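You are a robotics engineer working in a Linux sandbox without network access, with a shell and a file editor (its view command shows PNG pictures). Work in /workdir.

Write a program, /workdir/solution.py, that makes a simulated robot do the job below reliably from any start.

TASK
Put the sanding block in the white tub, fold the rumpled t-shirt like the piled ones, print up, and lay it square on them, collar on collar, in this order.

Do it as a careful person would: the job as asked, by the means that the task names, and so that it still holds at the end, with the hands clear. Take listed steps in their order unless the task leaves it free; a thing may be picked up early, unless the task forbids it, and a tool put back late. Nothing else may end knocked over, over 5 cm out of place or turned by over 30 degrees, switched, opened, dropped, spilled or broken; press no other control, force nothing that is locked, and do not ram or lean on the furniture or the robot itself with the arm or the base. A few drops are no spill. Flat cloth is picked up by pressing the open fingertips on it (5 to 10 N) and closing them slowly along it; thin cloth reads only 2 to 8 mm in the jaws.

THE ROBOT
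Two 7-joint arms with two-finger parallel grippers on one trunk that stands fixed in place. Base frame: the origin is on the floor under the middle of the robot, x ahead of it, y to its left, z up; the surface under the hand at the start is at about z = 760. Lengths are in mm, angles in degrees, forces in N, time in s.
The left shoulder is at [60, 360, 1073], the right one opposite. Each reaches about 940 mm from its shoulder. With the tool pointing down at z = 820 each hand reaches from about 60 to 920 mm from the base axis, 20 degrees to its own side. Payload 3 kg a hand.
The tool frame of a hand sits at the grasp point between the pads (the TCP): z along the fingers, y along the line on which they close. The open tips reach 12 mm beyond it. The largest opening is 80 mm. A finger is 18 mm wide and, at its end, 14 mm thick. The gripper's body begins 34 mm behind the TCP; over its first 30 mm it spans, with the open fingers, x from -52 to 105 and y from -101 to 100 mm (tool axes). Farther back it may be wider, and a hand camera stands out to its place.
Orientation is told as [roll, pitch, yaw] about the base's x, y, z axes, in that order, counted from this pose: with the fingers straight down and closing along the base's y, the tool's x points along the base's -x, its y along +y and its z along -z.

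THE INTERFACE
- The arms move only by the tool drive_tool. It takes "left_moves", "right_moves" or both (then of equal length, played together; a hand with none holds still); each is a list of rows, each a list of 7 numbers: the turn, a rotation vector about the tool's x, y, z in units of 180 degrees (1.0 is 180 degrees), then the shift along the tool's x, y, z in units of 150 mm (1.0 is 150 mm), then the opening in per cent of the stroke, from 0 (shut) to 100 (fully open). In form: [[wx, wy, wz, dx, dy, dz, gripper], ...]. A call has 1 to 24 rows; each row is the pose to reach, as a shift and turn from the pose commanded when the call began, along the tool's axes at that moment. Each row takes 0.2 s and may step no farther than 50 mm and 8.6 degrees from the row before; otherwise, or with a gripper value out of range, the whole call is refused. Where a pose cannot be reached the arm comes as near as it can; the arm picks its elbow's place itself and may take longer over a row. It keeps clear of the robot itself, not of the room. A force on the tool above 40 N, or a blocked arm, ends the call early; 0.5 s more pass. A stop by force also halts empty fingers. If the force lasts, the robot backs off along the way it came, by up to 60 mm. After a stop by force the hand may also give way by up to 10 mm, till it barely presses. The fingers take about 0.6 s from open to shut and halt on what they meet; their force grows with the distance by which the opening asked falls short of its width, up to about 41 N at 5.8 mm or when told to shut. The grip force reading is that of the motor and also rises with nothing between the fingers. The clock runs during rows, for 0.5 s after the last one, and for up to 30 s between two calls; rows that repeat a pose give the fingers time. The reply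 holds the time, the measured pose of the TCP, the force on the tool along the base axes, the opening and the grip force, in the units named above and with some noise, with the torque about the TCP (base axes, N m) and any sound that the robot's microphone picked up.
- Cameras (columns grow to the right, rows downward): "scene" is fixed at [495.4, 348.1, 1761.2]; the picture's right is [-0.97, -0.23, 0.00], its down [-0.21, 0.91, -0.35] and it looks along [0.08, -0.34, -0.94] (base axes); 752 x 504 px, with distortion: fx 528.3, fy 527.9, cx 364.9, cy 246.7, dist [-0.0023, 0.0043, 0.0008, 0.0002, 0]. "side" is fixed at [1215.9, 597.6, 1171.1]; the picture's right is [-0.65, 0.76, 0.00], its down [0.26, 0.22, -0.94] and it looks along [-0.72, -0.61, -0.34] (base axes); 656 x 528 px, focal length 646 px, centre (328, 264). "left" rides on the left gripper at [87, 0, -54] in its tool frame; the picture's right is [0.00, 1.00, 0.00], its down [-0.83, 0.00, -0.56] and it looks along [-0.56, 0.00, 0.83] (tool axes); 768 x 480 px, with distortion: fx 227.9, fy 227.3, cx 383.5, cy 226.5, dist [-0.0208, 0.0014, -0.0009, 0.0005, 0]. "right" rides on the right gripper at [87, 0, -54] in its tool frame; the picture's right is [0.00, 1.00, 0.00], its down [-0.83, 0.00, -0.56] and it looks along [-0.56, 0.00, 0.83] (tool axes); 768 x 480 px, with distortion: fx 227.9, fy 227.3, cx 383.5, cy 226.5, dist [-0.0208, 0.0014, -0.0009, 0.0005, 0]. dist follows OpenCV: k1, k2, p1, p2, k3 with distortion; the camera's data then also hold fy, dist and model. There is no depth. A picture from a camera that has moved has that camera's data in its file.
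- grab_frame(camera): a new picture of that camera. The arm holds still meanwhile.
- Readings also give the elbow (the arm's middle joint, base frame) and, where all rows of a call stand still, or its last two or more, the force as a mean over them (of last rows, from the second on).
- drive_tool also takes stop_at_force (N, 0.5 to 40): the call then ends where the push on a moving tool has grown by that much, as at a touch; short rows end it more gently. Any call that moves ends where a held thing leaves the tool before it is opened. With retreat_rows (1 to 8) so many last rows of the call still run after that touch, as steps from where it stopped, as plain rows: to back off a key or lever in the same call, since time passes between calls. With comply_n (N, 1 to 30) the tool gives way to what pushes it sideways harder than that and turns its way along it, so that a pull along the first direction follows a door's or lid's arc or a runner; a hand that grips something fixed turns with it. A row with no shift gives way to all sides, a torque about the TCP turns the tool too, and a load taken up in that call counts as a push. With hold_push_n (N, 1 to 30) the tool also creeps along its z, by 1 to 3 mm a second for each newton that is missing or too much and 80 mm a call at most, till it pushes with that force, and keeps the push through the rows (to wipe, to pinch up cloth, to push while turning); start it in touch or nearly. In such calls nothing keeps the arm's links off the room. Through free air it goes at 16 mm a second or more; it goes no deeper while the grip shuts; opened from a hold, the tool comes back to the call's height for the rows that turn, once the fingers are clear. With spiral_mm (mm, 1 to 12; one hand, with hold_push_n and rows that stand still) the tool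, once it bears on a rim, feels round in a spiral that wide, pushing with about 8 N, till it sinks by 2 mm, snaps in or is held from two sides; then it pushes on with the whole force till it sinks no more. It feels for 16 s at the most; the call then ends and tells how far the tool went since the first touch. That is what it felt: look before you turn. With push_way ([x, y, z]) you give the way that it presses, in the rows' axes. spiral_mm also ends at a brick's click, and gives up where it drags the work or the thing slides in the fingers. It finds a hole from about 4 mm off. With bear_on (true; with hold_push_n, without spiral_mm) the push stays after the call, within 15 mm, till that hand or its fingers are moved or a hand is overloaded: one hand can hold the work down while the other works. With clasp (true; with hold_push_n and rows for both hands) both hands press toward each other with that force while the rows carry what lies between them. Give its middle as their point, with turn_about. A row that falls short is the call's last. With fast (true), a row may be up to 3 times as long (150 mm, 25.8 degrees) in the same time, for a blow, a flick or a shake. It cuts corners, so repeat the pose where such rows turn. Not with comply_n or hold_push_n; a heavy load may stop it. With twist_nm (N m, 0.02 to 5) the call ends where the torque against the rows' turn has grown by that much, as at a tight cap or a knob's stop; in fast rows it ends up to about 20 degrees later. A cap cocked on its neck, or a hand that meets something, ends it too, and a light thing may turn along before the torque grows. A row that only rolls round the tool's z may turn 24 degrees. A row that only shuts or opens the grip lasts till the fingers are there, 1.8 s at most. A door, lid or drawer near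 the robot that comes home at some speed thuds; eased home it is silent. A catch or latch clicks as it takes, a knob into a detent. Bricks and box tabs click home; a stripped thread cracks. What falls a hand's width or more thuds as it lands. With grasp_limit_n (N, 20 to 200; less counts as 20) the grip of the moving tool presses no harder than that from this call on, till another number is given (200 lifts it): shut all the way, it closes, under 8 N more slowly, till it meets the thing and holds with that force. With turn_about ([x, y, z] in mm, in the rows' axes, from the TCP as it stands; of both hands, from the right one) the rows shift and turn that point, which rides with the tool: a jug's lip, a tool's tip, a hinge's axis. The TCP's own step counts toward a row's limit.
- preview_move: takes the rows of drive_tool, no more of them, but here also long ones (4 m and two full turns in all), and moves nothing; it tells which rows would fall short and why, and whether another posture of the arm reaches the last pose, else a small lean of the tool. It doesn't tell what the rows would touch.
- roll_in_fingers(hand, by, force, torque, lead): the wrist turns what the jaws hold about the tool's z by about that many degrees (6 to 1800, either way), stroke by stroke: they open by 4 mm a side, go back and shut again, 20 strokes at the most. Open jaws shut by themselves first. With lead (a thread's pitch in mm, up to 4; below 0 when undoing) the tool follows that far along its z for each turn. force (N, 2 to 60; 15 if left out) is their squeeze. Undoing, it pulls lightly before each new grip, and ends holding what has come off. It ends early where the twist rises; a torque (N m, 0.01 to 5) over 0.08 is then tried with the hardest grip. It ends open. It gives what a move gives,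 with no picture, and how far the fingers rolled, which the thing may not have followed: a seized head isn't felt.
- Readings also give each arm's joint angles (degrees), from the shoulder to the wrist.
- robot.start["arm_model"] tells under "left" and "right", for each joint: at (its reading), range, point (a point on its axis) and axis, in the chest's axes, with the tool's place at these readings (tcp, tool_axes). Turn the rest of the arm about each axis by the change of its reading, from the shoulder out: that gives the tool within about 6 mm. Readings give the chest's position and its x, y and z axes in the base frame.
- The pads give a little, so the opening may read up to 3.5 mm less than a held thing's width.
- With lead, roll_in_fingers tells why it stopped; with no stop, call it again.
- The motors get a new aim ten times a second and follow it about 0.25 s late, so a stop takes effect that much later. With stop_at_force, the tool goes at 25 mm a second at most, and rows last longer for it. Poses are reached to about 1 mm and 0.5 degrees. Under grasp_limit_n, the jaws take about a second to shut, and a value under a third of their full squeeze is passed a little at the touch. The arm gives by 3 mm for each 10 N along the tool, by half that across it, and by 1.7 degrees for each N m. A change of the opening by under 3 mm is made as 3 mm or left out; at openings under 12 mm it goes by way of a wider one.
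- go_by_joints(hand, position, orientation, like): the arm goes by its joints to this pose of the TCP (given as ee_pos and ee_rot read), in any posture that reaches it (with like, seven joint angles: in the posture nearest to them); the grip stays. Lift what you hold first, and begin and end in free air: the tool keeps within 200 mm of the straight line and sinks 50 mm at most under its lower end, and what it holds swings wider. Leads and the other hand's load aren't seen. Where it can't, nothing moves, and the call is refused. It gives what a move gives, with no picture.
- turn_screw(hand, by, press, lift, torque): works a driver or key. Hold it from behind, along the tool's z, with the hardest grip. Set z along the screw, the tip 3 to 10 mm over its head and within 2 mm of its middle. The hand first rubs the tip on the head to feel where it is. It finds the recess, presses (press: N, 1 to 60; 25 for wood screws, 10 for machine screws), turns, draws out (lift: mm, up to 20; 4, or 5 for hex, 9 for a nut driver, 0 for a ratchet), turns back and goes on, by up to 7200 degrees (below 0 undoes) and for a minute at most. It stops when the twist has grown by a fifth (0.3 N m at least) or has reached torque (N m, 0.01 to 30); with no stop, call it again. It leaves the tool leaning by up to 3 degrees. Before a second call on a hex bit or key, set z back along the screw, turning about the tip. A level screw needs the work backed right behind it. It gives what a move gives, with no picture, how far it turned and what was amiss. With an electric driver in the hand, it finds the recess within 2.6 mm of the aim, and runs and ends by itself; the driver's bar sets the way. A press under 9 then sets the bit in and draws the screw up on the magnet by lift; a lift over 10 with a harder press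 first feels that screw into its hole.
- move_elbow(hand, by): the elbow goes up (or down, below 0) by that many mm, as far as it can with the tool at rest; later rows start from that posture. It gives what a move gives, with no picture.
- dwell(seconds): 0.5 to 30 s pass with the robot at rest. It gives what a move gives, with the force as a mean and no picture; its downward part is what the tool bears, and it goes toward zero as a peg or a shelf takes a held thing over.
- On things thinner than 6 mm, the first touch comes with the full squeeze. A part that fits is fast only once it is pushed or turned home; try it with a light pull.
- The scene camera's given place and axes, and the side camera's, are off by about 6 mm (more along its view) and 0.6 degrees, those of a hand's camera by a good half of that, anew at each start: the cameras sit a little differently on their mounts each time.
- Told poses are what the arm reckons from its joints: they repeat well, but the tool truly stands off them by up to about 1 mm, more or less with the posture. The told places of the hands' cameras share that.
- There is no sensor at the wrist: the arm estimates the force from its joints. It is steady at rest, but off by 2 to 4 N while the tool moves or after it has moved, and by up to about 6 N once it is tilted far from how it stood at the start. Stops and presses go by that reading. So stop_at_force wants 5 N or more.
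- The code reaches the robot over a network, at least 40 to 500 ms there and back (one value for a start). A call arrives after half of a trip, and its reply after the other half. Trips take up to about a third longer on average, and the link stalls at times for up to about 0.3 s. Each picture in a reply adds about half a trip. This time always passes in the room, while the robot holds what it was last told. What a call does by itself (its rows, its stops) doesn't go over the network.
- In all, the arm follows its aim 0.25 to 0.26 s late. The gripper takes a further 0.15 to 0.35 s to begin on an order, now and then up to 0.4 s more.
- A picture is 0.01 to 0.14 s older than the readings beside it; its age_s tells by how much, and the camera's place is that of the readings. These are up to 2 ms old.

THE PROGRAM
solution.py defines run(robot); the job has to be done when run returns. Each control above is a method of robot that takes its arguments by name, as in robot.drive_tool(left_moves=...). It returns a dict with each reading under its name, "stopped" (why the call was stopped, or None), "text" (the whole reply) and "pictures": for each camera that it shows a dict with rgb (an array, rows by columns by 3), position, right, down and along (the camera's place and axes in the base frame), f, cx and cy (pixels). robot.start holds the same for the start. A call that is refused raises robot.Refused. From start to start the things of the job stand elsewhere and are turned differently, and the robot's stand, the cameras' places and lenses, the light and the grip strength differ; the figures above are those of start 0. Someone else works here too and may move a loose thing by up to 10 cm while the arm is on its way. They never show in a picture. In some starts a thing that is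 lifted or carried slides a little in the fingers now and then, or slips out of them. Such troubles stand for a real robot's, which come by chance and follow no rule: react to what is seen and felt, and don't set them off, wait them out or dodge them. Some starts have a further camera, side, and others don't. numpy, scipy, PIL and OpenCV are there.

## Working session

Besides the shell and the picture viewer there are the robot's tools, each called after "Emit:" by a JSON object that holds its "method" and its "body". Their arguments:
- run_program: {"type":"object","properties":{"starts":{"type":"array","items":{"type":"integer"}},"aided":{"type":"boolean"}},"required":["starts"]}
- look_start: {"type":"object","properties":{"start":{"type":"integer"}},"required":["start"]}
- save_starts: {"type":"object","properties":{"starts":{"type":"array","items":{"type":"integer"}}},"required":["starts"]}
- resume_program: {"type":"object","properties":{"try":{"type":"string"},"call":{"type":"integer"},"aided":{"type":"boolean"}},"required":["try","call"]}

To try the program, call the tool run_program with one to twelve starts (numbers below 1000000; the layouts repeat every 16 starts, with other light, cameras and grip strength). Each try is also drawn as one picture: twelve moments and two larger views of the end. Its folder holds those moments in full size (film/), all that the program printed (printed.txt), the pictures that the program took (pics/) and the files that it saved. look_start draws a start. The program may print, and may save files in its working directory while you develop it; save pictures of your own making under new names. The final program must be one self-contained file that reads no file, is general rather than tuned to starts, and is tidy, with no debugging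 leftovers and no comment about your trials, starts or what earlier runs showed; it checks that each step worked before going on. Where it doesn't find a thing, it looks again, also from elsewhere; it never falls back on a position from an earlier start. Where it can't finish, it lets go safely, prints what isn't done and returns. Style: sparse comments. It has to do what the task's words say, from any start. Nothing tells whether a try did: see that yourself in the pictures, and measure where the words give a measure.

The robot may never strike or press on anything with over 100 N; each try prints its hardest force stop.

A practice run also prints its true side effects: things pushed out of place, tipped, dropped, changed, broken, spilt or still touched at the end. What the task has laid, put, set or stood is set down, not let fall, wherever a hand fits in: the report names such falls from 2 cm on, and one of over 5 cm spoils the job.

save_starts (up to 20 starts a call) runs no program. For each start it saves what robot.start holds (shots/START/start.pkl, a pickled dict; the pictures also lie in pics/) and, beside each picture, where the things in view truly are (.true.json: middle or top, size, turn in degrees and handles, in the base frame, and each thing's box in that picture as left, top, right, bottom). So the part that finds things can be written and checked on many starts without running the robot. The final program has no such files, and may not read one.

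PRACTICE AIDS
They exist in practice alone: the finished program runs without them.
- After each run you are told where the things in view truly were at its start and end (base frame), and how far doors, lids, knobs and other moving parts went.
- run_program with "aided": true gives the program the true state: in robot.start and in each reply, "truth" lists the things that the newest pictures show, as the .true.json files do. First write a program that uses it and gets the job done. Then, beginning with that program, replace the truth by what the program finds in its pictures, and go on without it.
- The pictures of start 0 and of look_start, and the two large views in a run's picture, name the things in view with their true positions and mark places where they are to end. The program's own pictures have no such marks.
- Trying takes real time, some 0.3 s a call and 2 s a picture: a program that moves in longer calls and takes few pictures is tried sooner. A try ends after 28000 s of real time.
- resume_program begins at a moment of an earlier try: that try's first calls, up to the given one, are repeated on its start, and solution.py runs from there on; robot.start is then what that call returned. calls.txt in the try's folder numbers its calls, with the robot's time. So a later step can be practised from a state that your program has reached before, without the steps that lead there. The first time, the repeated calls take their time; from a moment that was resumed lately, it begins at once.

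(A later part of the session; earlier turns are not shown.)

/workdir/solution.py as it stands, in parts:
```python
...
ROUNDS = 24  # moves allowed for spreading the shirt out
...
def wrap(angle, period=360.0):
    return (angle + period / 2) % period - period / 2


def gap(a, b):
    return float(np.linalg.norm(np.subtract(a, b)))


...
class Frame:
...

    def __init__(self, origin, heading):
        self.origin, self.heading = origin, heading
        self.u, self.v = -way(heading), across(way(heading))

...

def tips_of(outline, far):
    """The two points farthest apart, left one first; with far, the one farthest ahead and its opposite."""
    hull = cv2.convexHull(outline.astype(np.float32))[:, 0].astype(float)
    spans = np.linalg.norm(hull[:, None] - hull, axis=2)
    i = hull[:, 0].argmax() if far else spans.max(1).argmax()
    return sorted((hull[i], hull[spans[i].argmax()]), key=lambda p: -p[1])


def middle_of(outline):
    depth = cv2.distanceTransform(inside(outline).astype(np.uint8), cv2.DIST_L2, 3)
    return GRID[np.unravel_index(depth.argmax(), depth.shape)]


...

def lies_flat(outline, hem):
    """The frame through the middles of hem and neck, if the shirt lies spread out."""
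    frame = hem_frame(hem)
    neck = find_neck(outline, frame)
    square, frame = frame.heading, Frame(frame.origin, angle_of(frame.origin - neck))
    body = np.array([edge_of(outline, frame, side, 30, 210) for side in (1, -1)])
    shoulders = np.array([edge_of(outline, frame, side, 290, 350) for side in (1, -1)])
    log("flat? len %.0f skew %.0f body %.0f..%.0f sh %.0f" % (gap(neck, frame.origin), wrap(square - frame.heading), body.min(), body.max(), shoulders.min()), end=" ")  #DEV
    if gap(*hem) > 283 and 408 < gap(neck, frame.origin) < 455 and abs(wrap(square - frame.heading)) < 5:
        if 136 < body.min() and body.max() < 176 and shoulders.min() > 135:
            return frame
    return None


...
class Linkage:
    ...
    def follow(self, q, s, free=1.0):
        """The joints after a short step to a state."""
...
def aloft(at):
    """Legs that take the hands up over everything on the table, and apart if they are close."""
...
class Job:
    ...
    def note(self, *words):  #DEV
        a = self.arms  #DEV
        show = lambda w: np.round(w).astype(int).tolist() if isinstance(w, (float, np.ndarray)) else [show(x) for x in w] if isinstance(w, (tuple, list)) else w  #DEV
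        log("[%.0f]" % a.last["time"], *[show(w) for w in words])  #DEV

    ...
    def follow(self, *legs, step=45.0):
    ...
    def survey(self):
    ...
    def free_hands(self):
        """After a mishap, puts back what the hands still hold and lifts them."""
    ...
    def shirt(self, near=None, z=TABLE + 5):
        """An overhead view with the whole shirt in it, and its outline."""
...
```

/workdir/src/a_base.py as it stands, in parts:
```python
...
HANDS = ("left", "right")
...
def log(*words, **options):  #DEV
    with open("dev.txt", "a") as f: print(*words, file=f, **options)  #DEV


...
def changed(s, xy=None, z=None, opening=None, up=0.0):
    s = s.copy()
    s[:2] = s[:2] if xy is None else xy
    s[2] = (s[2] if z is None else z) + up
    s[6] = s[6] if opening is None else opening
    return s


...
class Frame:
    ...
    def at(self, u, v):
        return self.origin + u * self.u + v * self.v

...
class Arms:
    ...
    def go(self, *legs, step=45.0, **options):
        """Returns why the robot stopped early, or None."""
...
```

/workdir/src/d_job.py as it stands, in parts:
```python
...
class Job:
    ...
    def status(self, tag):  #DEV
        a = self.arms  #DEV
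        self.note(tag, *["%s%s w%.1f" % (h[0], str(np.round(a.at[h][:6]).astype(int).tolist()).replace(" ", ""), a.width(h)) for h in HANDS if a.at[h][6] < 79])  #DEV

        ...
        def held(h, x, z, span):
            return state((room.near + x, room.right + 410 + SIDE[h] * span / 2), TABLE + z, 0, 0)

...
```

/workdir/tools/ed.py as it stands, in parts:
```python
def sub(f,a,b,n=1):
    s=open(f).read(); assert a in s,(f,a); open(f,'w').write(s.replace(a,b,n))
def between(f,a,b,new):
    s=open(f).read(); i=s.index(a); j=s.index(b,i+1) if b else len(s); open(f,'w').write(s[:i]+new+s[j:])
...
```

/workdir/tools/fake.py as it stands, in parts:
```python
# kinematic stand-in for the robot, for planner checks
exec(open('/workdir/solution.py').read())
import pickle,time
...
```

```bash
cd /workdir; sed -n 260,610p src/d_job.py
```

```text
        """Lowers the held block till it touches, and lets go only if that is at the right height."""
        arms = self.arms
        self.follow({h: changed(place, z=CRUISE + 10)}, {h: changed(place, up=30)}, step=25)
        stopped = arms.go({h: changed(place, up=-8)}, stop_at_force=6)
        self.status("block down %s" % (stopped or "")[:30])  #DEV
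        if arms.at[h][2] > place[2] + 14:
            raise Trouble("the block met something on the way down")
        arms.go({h: changed(arms.at[h], opening=min(80, arms.width(h) + 18))})
        self.follow({h: changed(arms.at[h], z=CRUISE)}, step=30)

    def put_block(self, view):
        room = self.room
        for attempt in range(8):
            block = find_block(view, room.top() | filled(rectangle(*room.tub, *TUB[:2])))
            if block is None:
                view = self.overhead((room.near + 250, room.right + 300 * (1 + attempt % 3)), 420)
                continue
            offset = (block[0] - room.tub[0]) @ np.array([way(room.tub[1]), across(way(room.tub[1]))]).T
            if (np.abs(offset) < np.array(TUB[:2]) / 2 - 20).all():
                return
            try:
                if self.block_path("left", block, self.tub_spots()):
                    place = self.grip_block("left", block, self.tub_spots())
                    self.set_block("left", self.over_tub("left", place))
                    view = self.overhead(room.tub[0] - [110, 0], hands=["left"])
                else:
                    self.set_block("right", self.grip_block("right", block, self.relay_spots(view)))
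                    view = self.arms.look("right")
            except Trouble as trouble:
                print("block:", trouble)
                self.free_hands()
                view = self.overhead(block[0], 420)
        raise Trouble("the sanding block is not in the tub")

    # Laying the shirt out

    def shirt(self, near=None, z=TABLE + 5):
        """An overhead view with the whole shirt in it, and its outline."""
        room = self.room
        middle = np.array([room.near + 220, room.right + 420])
        for xy, height in ((middle if near is None else near, 360), (middle, 480), (middle + [60, 200], 480), (middle - [0, 150], 480)):
            try:
                view = self.overhead(xy, height)
            except Blocked:
                continue
            pile = view.shadow(rectangle(*room.pile, PILE[0] + 36, PILE[1] + 30), TABLE + 9, TABLE + PILE[2], z)
            outline = find_shirt(view, room.top() & ~filled(pile), z)
            if outline is not None:
                return view, outline
        raise Trouble("the shirt is not in sight")

    def pinch(self, wishes, onward, outline=None):
        """Pinches the cloth where a close look shows it; returns the legs to follow and how far each pinch was shifted."""
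        arms = self.arms
        goals, *legs = self.approach(self.room.plans(wishes, onward))
        views = {h: arms.look(h) for h in goals}
        shifts = {h: find_shift(views[h], s[:2], wishes[h].floor, outline) for h, s in goals.items()}
        self.note("shift", *shifts.values())  #DEV
        if any(shift is None for shift in shifts.values()):
            raise Trouble("the shirt has moved")
        self.picked = {h: changed(s, xy=s[:2] + shifts[h]) for h, s in goals.items()}
        inward = {h: toward_cloth(views[h], s[:2], wishes[h].floor) for h, s in self.picked.items()}
        empty = self.picked
        for more, up, push in ((0, 10, 7), (8, 6, 9), (16, 6, 9)):
            ready = {h: changed(s, xy=s[:2] + more * inward[h], up=up, opening=s[6] + more) for h, s in empty.items()}
            arms.move({h: changed(arms.at[h], opening=s[6]) for h, s in ready.items()}, ready, step=25)
            still = {h: arms.at[h] for h in empty}
            arms.go(*[still] * 3, {h: changed(s, opening=0) for h, s in still.items()}, hold_push_n=push)
            self.status("pinched")  #DEV
            empty = {h: s for h, s in self.picked.items() if not self.holds(h)}
            if not empty:
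                return legs, shifts
            arms.move({h: changed(arms.at[h], up=12) for h in empty})
        raise Trouble("a pinch took no cloth")

    def carry(self, legs, step):
        """Follows the legs with pinched cloth, and makes sure that it came along."""
        self.follow(*legs, step=step)
        if any(self.arms.width(h) < 0.8 for h in legs[0]):
            raise Trouble("the cloth slipped from a hand")

    def drag(self, xy, floor=TABLE):
        """Lifts the shirt by one place and drags it down to the left, across the middle of the table."""
        room = self.room
        h, first = ("left", 330) if xy[1] > -60 else ("right", 170)
        path = ((first, 470), (first, 400), (540, 30))
        legs, _ = self.pinch({h: Wish(xy, 90, 90, 50, floor=floor)}, lambda h, s: [changed(s, z=TABLE + 380, opening=0)] + [
            state((room.near + 200, room.right + y), TABLE + z, s[3], 0) for y, z in path])
        self.follow(*legs, step=35)
        self.let_go()

    def spread(self, outline, tips):
        """Lifts the shirt by two tips, the first in the left hand, pulls them apart and drags it down flat."""
        arms, room = self.arms, self.room
        tips = dict(zip(HANDS, tips))
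        grips = {h: grip_point(outline, tips[h], 17) for h in HANDS}

        def held(h, x, z, span):
            return state((room.near + x, room.right + 410 + SIDE[h] * span / 2), TABLE + z, 0, 0)

        span = max(gap(*tips.values()), 290)
        legs, _ = self.pinch({h: Wish(xy, angle_of(out), 90, 42) for h, (xy, out) in grips.items()},
                             lambda h, s: [changed(s, up=120, opening=0), held(h, 200, 440, span)])
        self.carry(legs[:1], 35)
        self.carry(legs[1:], 35)
        stopped = arms.go({h: held(h, 200, 440, 560) for h in HANDS}, stop_at_force=7)
        span = gap(arms.at["left"][:2], arms.at["right"][:2]) - 20
        self.status("taut %.0f %s" % (span + 20, (stopped or "")[30:60]))  #DEV
        path = ((200, 440), (400, 340), (420, 300), (390, 250), (120, 30))
        self.follow(*[{h: held(h, x, z, span) for h in HANDS} for x, z in path], step=35)
        self.let_go()

    def hang(self, outline, points, span, rough):
        """Lifts the shirt by two points, the first in the left hand, and drags it down flat away from the robot.

        A rough hang needs less room: it ends sooner and the wrists turn less than the shirt.
        """
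        room, edge = self.room, hem_frame(points[::-1])
        heading, inward = wrap(edge.heading), unit(outline.mean(0) - edge.origin)
        short, turn = (60, -heading / 3) if rough else (0, -heading)
        x = np.clip(705, room.near + 385, room.near + 408)
        y = min(room.tub[0][1] - TUB[0] / 2 - 268, room.pile[0][1] - 385)
        spare = max(0, span - 282) / 2
        left = spare + rough * max(0, room.wall - SHOULDER["right"][1] + 230)
        path = ((280, left, 480), (370, left, 470), (370, left, 430), (335, left, 370), (80 + short, -spare, 70), (short, -spare, 20))

        def onward(h, s):
            halfway = (edge.origin + [x - 220, y]) / 2 + SIDE[h] * span / 2 * way(heading / 2 + 90)
            from_tub = leaning((0, 1), 16 * (h == "left"))
            return ([changed(s, up=40, opening=0), changed(s, xy=s[:2] + 60 * inward, up=190, opening=0)]
                    + [state(halfway, TABLE + 340, s[3] + turn / 2, 0)] * int(abs(heading) > 30)
                    + [state((x - back, y + aside + SIDE[h] * span / 2), TABLE + z, s[3] + turn, 0, from_tub * (z < 100))
                       for back, aside, z in path])

        legs, _ = self.pinch({h: Wish(xy, heading + 90, 90, 30) for h, xy in zip(HANDS, points)}, onward, outline)
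        self.carry(legs[:2], 30)
        self.follow(*legs[2:], step=30)
        self.let_go()

    def hang_by_hem(self, outline, hem, flip, rough=False):
        """Lays the shirt down with its collar toward the robot; with flip, turned over."""
        points = [hem_frame(hem).at(15, side * (gap(*hem) / 2 - 12)) for side in (1, -1)]
        self.hang(outline, points[::-1] if flip else points, np.clip(gap(*points), 262, 282), rough)

    def hang_by_side(self, outline, hem):
        """Turns the shirt over by its left shoulder and the corner below it; the hem comes to lie on the left."""
        frame = hem_frame(hem)
        u, v = frame.of(outline)
        out = min(155, v.max() - 20)
        points = [frame.at(15, gap(*hem) / 2 - 12), frame.at(u[v > out].max() - 22, out)]
        self.hang(outline, points, max(290, gap(*points) - 5), True)

    def lay_out(self, near=None):
        """Spreads the shirt out face down; returns its frame and outline."""
        hangs, spreads, failures, done = 0, 0, 0, None
        for _ in range(ROUNDS):
            view, outline = self.shirt(near)
            near = None
            hem = find_hem(view, outline)
            frame = hem and hem_frame(hem)
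            whole = hem and frame.of(outline)[0].max() > 340
            berries = (view.berries(TABLE + 5) & inside(outline)).sum() * CELL ** 2
            face_up = whole and berries > 500 and done != self.hang_by_side
            flat = whole and hangs and not face_up and lies_flat(outline, hem)
            if flat and self.room.clearance(state(flat.at(25, gap(*hem) / 2 - 8), TIP, flat.heading, 26)) < 5:
                flat = None
            self.note("lay_out", hem, frame and frame.heading, "up" if face_up else "", "FLAT" if flat else "")  #DEV
            if flat:
                return flat, outline
            moves = []
            if face_up and abs(wrap(frame.heading)) < 55:
                moves = [(self.hang_by_side, outline, hem)] + [(self.hang_by_hem, outline, hem, False)] * (hangs < 2)
            elif whole and hangs >= 2:
                moves = [(self.spread, outline, [sleeve_tip(outline, frame, side) for side in (1, -1)])]
            elif hem and hangs < 2:
                flip = bool(face_up or abs(wrap(frame.heading)) > 110)
                moves = [(self.hang_by_hem, outline, hem, *how) for how in itertools.product((flip, not flip), (False, True))]
            moves += [(self.spread, outline, tips_of(outline, far=spreads % 4 > 0)), (self.drag, middle_of(outline))]
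            try:
                done, failures = first_possible(moves[-1:] if failures % 3 == 2 else moves), 0
                log("did", done.__name__)  #DEV
                hangs, spreads = (hangs + 1) * (done == self.hang_by_hem), (spreads + 1) * (done == self.spread)
            except Trouble as trouble:
                print("spreading:", trouble)
                log("trouble:", trouble)  #DEV
                self.free_hands()
                spreads, failures, done = spreads + 1, failures + 1, None
        raise Trouble("the shirt could not be spread out")

    # Folding

    def fold(self, flaps, brush, outline):
        """Pinches each hand's flap and takes it over an arch to its end."""
        def onward(h, s):
            flap = flaps[h]
            return arch(s, state(flap.end, TABLE + flap.height, s[3], 0, flap.lean), 0.42 * gap(flap.end, s[:2]), flap.sway)

        legs, shifts = self.pinch({h: flap.wish for h, flap in flaps.items()}, onward, outline)
        self.follow(*[{h: changed(s, xy=s[:2] + shifts[h]) for h, s in leg.items()} for leg in legs], step=24)
        self.status("folded")  #DEV
        self.let_go(brush)

    def fold_side(self, frame, outline, side):
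        """Folds one side onto the back, then whatever of it still lies out; returns the new outline."""
        own, other = HANDS[::side]
        edge = edge_of(outline, frame, side, 25, 405)
        body, brush = np.median(edge[4:10]), -20 * side * frame.v
        lines = max(75, min(edge[0], body) - 67), body - 42
        flaps = side_flaps(outline, frame, side, *lines, slant=0.55)
        self.note("edge", edge, frame.of(find_neck(outline, frame)))  #DEV
        for attempt in range(4):
            try:
                try:
                    if SINGLE: raise Blocked()  #DEV
                    self.fold(dict(zip((own, other), flaps)), brush, outline)
                except Blocked:
                    self.fold({own: flaps[-1]}, brush, outline)
            except Trouble as trouble:
                if attempt == 0:
                    raise
                print("folding:", trouble)
                self.free_hands()
            _, outline = self.shirt()
            edge = edge_of(outline, frame, side, 25, 405)
            self.note("edge", edge, frame.of(find_neck(outline, frame)))  #DEV
            flaps = side_flaps(outline, frame, side, *lines)
            if not flaps:
                break
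        if flaps or edge[:-1].min() < 58 or edge.max() > 122:
            raise Trouble("a side did not fold straight")
        return outline

    def fold_hem(self, frame, outline):
        """Folds the lower half of the strip onto the upper one."""
        u, v = frame.of(outline)
        corners = {h: edge_of(outline, frame, SIDE[h], 20, 20)[0] for h in HANDS}
        for depth, span in ((12, 120), (12, 134), (24, 134), (36, 134)):
            inset, flaps = min(16, (sum(corners.values()) - span) / 2), {}
            for h in HANDS:
                out = SIDE[h] * (corners[h] - inset)
                first = u[np.abs(v - out) < 8].min() + depth
                flaps[h] = Flap(Wish(frame.at(first, out), frame.heading, 45, 36, leaning(frame.u, 4)),
                                frame.at(u.max() - 80 - first, out), 50, leaning(-frame.v, 15 * (h == "left")))
            with suppress(Blocked):
                return self.fold(flaps, 8 * frame.u, outline)
        raise Trouble("the hem is out of reach")

    def pat(self, spots, floor, heading, opening):
        """Presses the cloth flat with the fingertips."""
        paths = []
        for h, turn in itertools.product(HANDS, (0, 90, -90)):
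            states = [reaching(h, state(xy, floor + 12, heading + turn, opening), level=True) for xy in spots]
            if all(s is not None for s in states):
                paths.append((max(np.linalg.norm(s[4:6]) - SIDE[h] * s[1] / 30 for s in states) + abs(turn) / 10, h, states))
        with suppress(Blocked):
            legs = self.approach([{h: s} for s in states] for _, h, states in sorted(paths, key=lambda p: p[0]))
            stopped = self.arms.go(*[{h: changed(s, up=up)} for leg in legs for h, s in leg.items() for up in (36, 36, 0, 0, 36)], step=48)
            self.status("patted %s" % stopped)  #DEV
            self.follow({h: changed(self.arms.at[h], up=40) for h in legs[0]})

    def fold_shirt(self, frame, outline):
        """Folds the flat shirt; returns the outline of the packet."""
        for side in (-1, 1):
            outline = self.fold_side(frame, outline, side)
        self.pat([frame.at(u, 0) for u in (360, 325, 290, 255)], TABLE + 8, frame.heading, 72)
        self.fold_hem(frame, outline)
        _, outline = self.shirt(frame.at(300, 0), TABLE + 15)
        u, _ = frame.of(outline)
        edges = np.array([edge_of(outline, frame, side, u.min() + 20, u.max() - 35) for side in (1, -1)])
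        width, bulge = np.median(edges, axis=1).sum(), max(map(bulge_of, edges))
        self.note("packet", u.min(), np.ptp(u), edges); tshirt(self)  #DEV
        if not (198 < np.ptp(u) < 250 and 165 < width < 214 and bulge < 13):
            raise Trouble("the folded shirt is out of shape")
        return outline

    # Stacking

    def stack(self, frame, outline):
        """Lifts the folded shirt by its closed end, drags it down onto the pile and checks how it lies."""
        room = self.room
        above = room.pile[0]
        before = self.overhead(above, 340, ["left"])
        room.pile = find_pile(before, np.linalg.norm(GRID - above, axis=2) < 260) or room.pile
        self.note("pile", room.pile)  #DEV
        u, v = frame.of(outline)
        sides = v[u < u.min() + 70].max(), v[u < u.min() + 70].min()
        middle, half = np.mean(sides), (sides[0] - sides[1]) / 2 - 22
        ends = {h: u[np.abs(v - middle - SIDE[h] * half) < 8].min() for h in HANDS}
        pile = Frame(Frame(*room.pile).at(-9, -5), room.pile[1] - 2.5)
        last = 38 - (u.max() - np.mean([*ends.values()])) / 2

        def onward(h, s):
            turn = s[3] + wrap(pile.heading - frame.heading)
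            lift = [state(s[:2] + d * frame.u, TABLE + z, s[3], 0) for d, z in ((10, 80), (50, 170), (80, 250), (80, 320))]
            return lift + [state(pile.at(-d, SIDE[h] * half), TABLE + PILE[2] + z, turn, 0)
                           for d, z in ((112, 275), (112, 195), (50, 170), (last + 45, 110), (last, 32))]

        wishes = {h: Wish(frame.at(ends[h] + 12, middle + SIDE[h] * half), frame.heading, 30, 48, leaning(frame.u, 5)) for h in HANDS}
        legs, _ = self.pinch(wishes, onward, outline)
        self.carry(legs[:1], 30)
        self.carry(legs[1:5], 30)
        self.arms.raise_elbow("left")
        self.stacked = True
        self.follow(*legs[5:], step=30)
        self.status("laid")  #DEV
        self.let_go(18 * pile.u, 32)
        spots = [pile.at(u, v * (-1) ** k) for k, u in enumerate((90, 50, 10, -30)) for v in (44, -44)]
        self.pat(spots, TABLE + PILE[2] + 10, pile.heading, 30)
        self.inspect(before)

    def inspect(self, before):
        """Checks from above each side that the shirt lies square on the pile with nothing sticking out."""
        pile = Frame(Frame(*self.room.pile).at(-8, 0), self.room.pile[1])
        near = np.linalg.norm(GRID - pile.origin, axis=2) < 190
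        for side in (1, -1):
            view = self.overhead(pile.at(0, 95 * side), 340, ["left"])
            found = blobs(morph(view.cloth(TABLE + PILE[2] + 8) & near, cv2.MORPH_OPEN, 6), 20000)
            shift = print_shift(before, view, self.room.pile)
            if not found or shift is None:
                raise Trouble("the print does not show on top of the pile")
            edge = edge_of(found[0], pile, side, -90, 90)
            ends = np.abs(pile.of(found[0])[0]).max()
            self.note("on pile", shift, ends, edge); tshirt(self)  #DEV
            if (np.abs(np.add(shift, (22, 0, 0))) > (26, 26, 10)).any() or ends > 136 or edge.max() > 119 or bulge_of(edge) > 10:
                log("not square")  #DEV
                if not LAX: raise Trouble("the shirt does not lie square on the pile")

    def put_shirt(self, view):
        room = self.room
        found = blobs(view.cloth(TABLE + 20) & room.top() & (GRID[..., 1] < room.pile[0][1] - 110), 10000)
        near = found[0].mean(0) if found else None
        for _ in range(4):
            try:
                if self.stacked:
                    self.drag(room.pile[0] - [30, 40], TABLE + PILE[2] + 8)
                    self.stacked = False
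                frame, outline = self.lay_out(near)
                return self.stack(frame, self.fold_shirt(frame, outline))
            except Trouble as trouble:
                print("shirt:", trouble)
                log("TROUBLE", trouble)  #DEV
                if STOP: raise  #DEV
                self.free_hands()
                near = None
        raise Trouble("the shirt could not be folded and stacked neatly")
```

```bash
cd /workdir; cp -r src /tmp/src_before_final; cat tools/ed.py; cat > /tmp/e.py <<'EOF'
exec(open('tools/ed.py').read())
sub(D,'''        stopped = arms.go({h: changed(place, up=-8)}, stop_at_force=6)
        self.status("block down %s" % (stopped or "")[:30])  #DEV''','''        arms.go({h: changed(place, up=-8)}, stop_at_force=6)
        self.status("block down %s" % (arms.last["stopped"] or "")[:30])  #DEV''')
sub(D,'''        stopped = arms.go({h: held(h, 200, 440, 560) for h in HANDS}, stop_at_force=7)''','''        arms.go({h: held(h, 200, 440, 560) for h in HANDS}, stop_at_force=7)''')
sub(D,'''(span + 20, (stopped or "")[30:60]))''','''(span + 20, (arms.last["stopped"] or "")[30:60]))''')
sub(D,'''            stopped = self.arms.go(*[{h: changed(s, up=up)}''','''            self.arms.go(*[{h: changed(s, up=up)}''')
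sub(D,'''self.status("patted %s" % stopped)''','''self.status("patted %s" % self.arms.last["stopped"])''')
sub(D,'''                log("not square")  #DEV
                if not LAX: raise Trouble''','''                log("not square")  #DEV
                if LAX: continue  #DEV
                raise Trouble''')
sub(D,'''frame.at(u.max() - 80 - first, out), 50,''','''frame.at(2 * u.max() - 505 - first, out), 50,''')
EOF
python3 /tmp/e.py; grep -h "edge\b.*\]\] *\[" runs/050_start*/dev.txt | head -3; grep -h -E "packet|flat\?.*FLAT" runs/050_start*/dev.txt | cut -c1-170; python3 -m pyflakes --version
```

```text
def sub(f,a,b,n=1):
    s=open(f).read(); assert a in s,(f,a); open(f,'w').write(s.replace(a,b,n))
def between(f,a,b,new):
    s=open(f).read(); i=s.index(a); j=s.index(b,i+1) if b else len(s); open(f,'w').write(s[:i]+new+s[j:])
A,B,C,D='src/a_base.py','src/b_vis.py','src/c_plan.py','src/d_job.py'
hemcost -0.4 flat? len 428 skew -1 body 149..161 sh 178 [166] lay_out [[632, -370], [631, -67]] 0  FLAT
{l 36>0} [278] packet 189 227 [[90, 88, 86, 89, 89, 89, 92, 92, 92], [103, 102, 102, 101, 103, 103, 105, 104, 104]]
hemcost -0.7 flat? len 424 skew 3 body 154..166 sh 171 [256] lay_out [[613, -375], [612, -68]] 0  FLAT
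{l 41>0} [376] packet 196 224 [[87, 85, 85, 84, 83, 83, 86, 89, 89], [94, 93, 92, 93, 94, 95, 94, 93, 92]]
hemcost -0.2 flat? len 413 skew 0 body 147..161 sh 173 [142] lay_out [[730, -356], [714, -60]] 3  FLAT
{l 52>0} [243] packet 193 208 [[88, 86, 84, 85, 87, 87, 86, 85], [87, 87, 87, 93, 100, 100, 94, 92]]
hemcost -0.4 flat? len 423 skew 1 body 150..157 sh 182 [121] lay_out [[793, -269], [781, 27]] 2  FLAT
[222] packet 193 225 [[92, 93, 93, 93, 96, 98, 98, 101, 101], [90, 90, 91, 91, 93, 92, 96, 96, 95]]
hemcost -0.6 flat? len 417 skew 1 body 157..161 sh 194 [131] lay_out [[754, -306], [747, 3]] 1  FLAT
[221] packet 191 224 [[93, 93, 93, 93, 93, 94, 94, 94, 94], [91, 91, 91, 91, 92, 90, 90, 90, 90]]
hemcost -0.8 flat? len 426 skew -1 body 150..159 sh 181 [121] lay_out [[721, -255], [722, 44]] 0  FLAT
{l 61>0} [215] packet 196 225 [[92, 91, 92, 92, 93, 95, 91, 90, 90], [88, 85, 85, 86, 86, 85, 85, 86, 86]]
hemcost -0.8 flat? len 428 skew -1 body 153..159 sh 185 [135] lay_out [[797, -273], [801, 35]] -1  FLAT
[233] packet 197 226 [[83, 85, 87, 91, 95, 97, 99, 99, 101], [91, 91, 89, 87, 85, 83, 83, 83, 79]]
python3.13: No module named pyflakes
```

```bash
cd /workdir; cat > /tmp/e.py <<'EOF'
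exec(open('tools/ed.py').read())
between(B,'def tips_of','def middle_of','''def tips_of(outline, turn):
    """Two points far apart, left one first: at turn 0 the farthest, else the one farthest ahead and an end."""
    hull = cv2.convexHull(outline.astype(np.float32))[:, 0].astype(float)
    spans = np.linalg.norm(hull[:, None] - hull, axis=2)
    i = hull[:, 0].argmax() if turn else spans.max(1).argmax()
    j = spans[i].argmax()
    if turn == 2:
        other = max(hull[:, 1].argmin(), hull[:, 1].argmax(), key=lambda k: spans[j, k])
        j = other if spans[i, other] > 200 else j
    return sorted((hull[i], hull[j]), key=lambda p: -p[1])


''')
sub(B,'''def lies_flat(outline, hem):
    """The frame through the middles of hem and neck, if the shirt lies spread out."""''','''def lies_flat(outline, hem, slack):
    """The frame through the middles of hem and neck, if the shirt lies spread out; slack is 0 to 1."""''')
sub(B,'''    if gap(*hem) > 283 and 408 < gap(neck, frame.origin) < 455 and abs(wrap(square - frame.heading)) < 5:
        if 136 < body.min() and body.max() < 176 and shoulders.min() > 135:
            return frame
    return None''','''    full = gap(*hem) > 283 - 10 * slack and 408 - 20 * slack < gap(neck, frame.origin) < 455
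    straight = abs(wrap(square - frame.heading)) < 5 + 2 * slack and 136 < body.min() and body.max() < 176
    return frame if full and straight and shoulders.min() > 135 else None''')
sub(D,'''        for _ in range(ROUNDS):
            view, outline = self.shirt(near)''','''        for count in range(ROUNDS):
            view, outline = self.shirt(near)''')
sub(D,'''lies_flat(outline, hem)''','''lies_flat(outline, hem, np.clip(count / 4 - 1.5, 0, 1))''')
sub(D,'''            moves += [(self.spread, outline, tips_of(outline, far=spreads % 4 > 0)), (self.drag, middle_of(outline))]''',
'''            moves += [(self.spread, outline, tips_of(outline, turn)) for turn in range(spreads % 4, -1, -1)]
            moves += [(self.drag, middle_of(outline))]''')
EOF
python3 /tmp/e.py
cat > src/z_run.py <<'EOF'


def run(robot):
    job = Job(robot)
    left = ["put the sanding block in the tub", "fold the t-shirt and lay it on the pile"]
    try:
        view = job.survey()
        for step in (job.put_block, job.put_shirt):
            step(view)
            left.pop(0)
        print("Done: the block is in the tub and the t-shirt lies folded on the pile.")
    except Trouble as trouble:
        print(f"Not done: {'; '.join(left)} ({trouble}).")
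        with suppress(Trouble):
            job.free_hands()
            job.follow(*aloft(job.arms.at))
EOF
cat > tools/final.py <<'EOF'
import re, glob, py_compile, ast, builtins
s = "".join(open(f).read() for f in sorted(glob.glob('/workdir/src/[a-z]_*.py')))
s = "\n".join(l for l in s.split("\n") if not l.endswith("#DEV"))
s = re.sub(r"\n{4,}", "\n\n\n", s)
s = re.sub(r"\n{3,}(?=    )", "\n\n", s)
open('/workdir/solution.py', 'w').write(s)
py_compile.compile('/workdir/solution.py', doraise=True)
tree = ast.parse(s)
names = [n.id for n in ast.walk(tree) if isinstance(n, ast.Name) and isinstance(n.ctx, ast.Load)] + [n.attr for n in ast.walk(tree) if isinstance(n, ast.Attribute) and isinstance(n.ctx, ast.Load)]
defined = set(dir(builtins))
for n in ast.walk(tree):
    if isinstance(n, (ast.FunctionDef, ast.ClassDef)):
        defined.add(n.name)
        if n.name not in names and n.name not in ("run", "__init__"): print("unused def", n.name)
    if isinstance(n, ast.Name) and isinstance(n.ctx, ast.Store): defined.add(n.id)
    if isinstance(n, ast.arg): defined.add(n.arg)
    if isinstance(n, ast.alias): defined.add(n.asname or n.name)
    if isinstance(n, ast.ExceptHandler) and n.name: defined.add(n.name)
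    if isinstance(n, ast.FunctionDef):
        loads = {m.id for m in ast.walk(n) if isinstance(m, ast.Name) and isinstance(m.ctx, ast.Load)}
        stores = {m.id for m in ast.walk(n) if isinstance(m, ast.Name) and isinstance(m.ctx, ast.Store)} | {a.arg for a in n.args.args} | {m.name for m in ast.walk(n) if isinstance(m, ast.ExceptHandler) and m.name}
        if stores - loads - {"_", "self"}: print("unused in", n.name, stores - loads - {"_", "self"})
for n in tree.body:
    if isinstance(n, ast.Assign):
        for t in n.targets:
            if isinstance(t, ast.Name) and t.id not in names: print("unused const", t.id)
print("undefined:", {n.id for n in ast.walk(tree) if isinstance(n, ast.Name) and isinstance(n.ctx, ast.Load)} - defined)
print(len(s.split("\n")), "lines; longest", max(map(len, s.split("\n"))), "; DEV left:", [w for w in ("DEV", "log(", ".note(", ".status(", "truth") if re.search(r"(?<!np\.)" + re.escape(w), s)])
EOF
python3 tools/final.py; grep -n "spreads % 4" -B3 -A3 solution.py
```

```text
unused def fit_line
unused def crossing
undefined: set()
1416 lines; longest 141 ; DEV left: []
1242-            elif hem and hangs < 2:
1243-                flip = bool(face_up or abs(wrap(frame.heading)) > 110)
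1244-                moves = [(self.hang_by_hem, outline, hem, *how) for how in itertools.product((flip, not flip), (False, True))]
1245:            moves += [(self.spread, outline, tips_of(outline, turn)) for turn in range(spreads % 4, -1, -1)]
1246-            moves += [(self.drag, middle_of(outline))]
1247-            try:
1248-                done, failures = first_possible(moves[-1:] if failures % 3 == 2 else moves), 0
```

```bash
cd /workdir; cat > /tmp/e.py <<'EOF'
exec(open('tools/ed.py').read())
between(B,'def fit_line','def even','')
EOF
python3 /tmp/e.py; python3 tools/final.py; mkdir -p keep; cp solution.py keep/final_058.py
```

```text
undefined: set()
1406 lines; longest 141 ; DEV left: []
```

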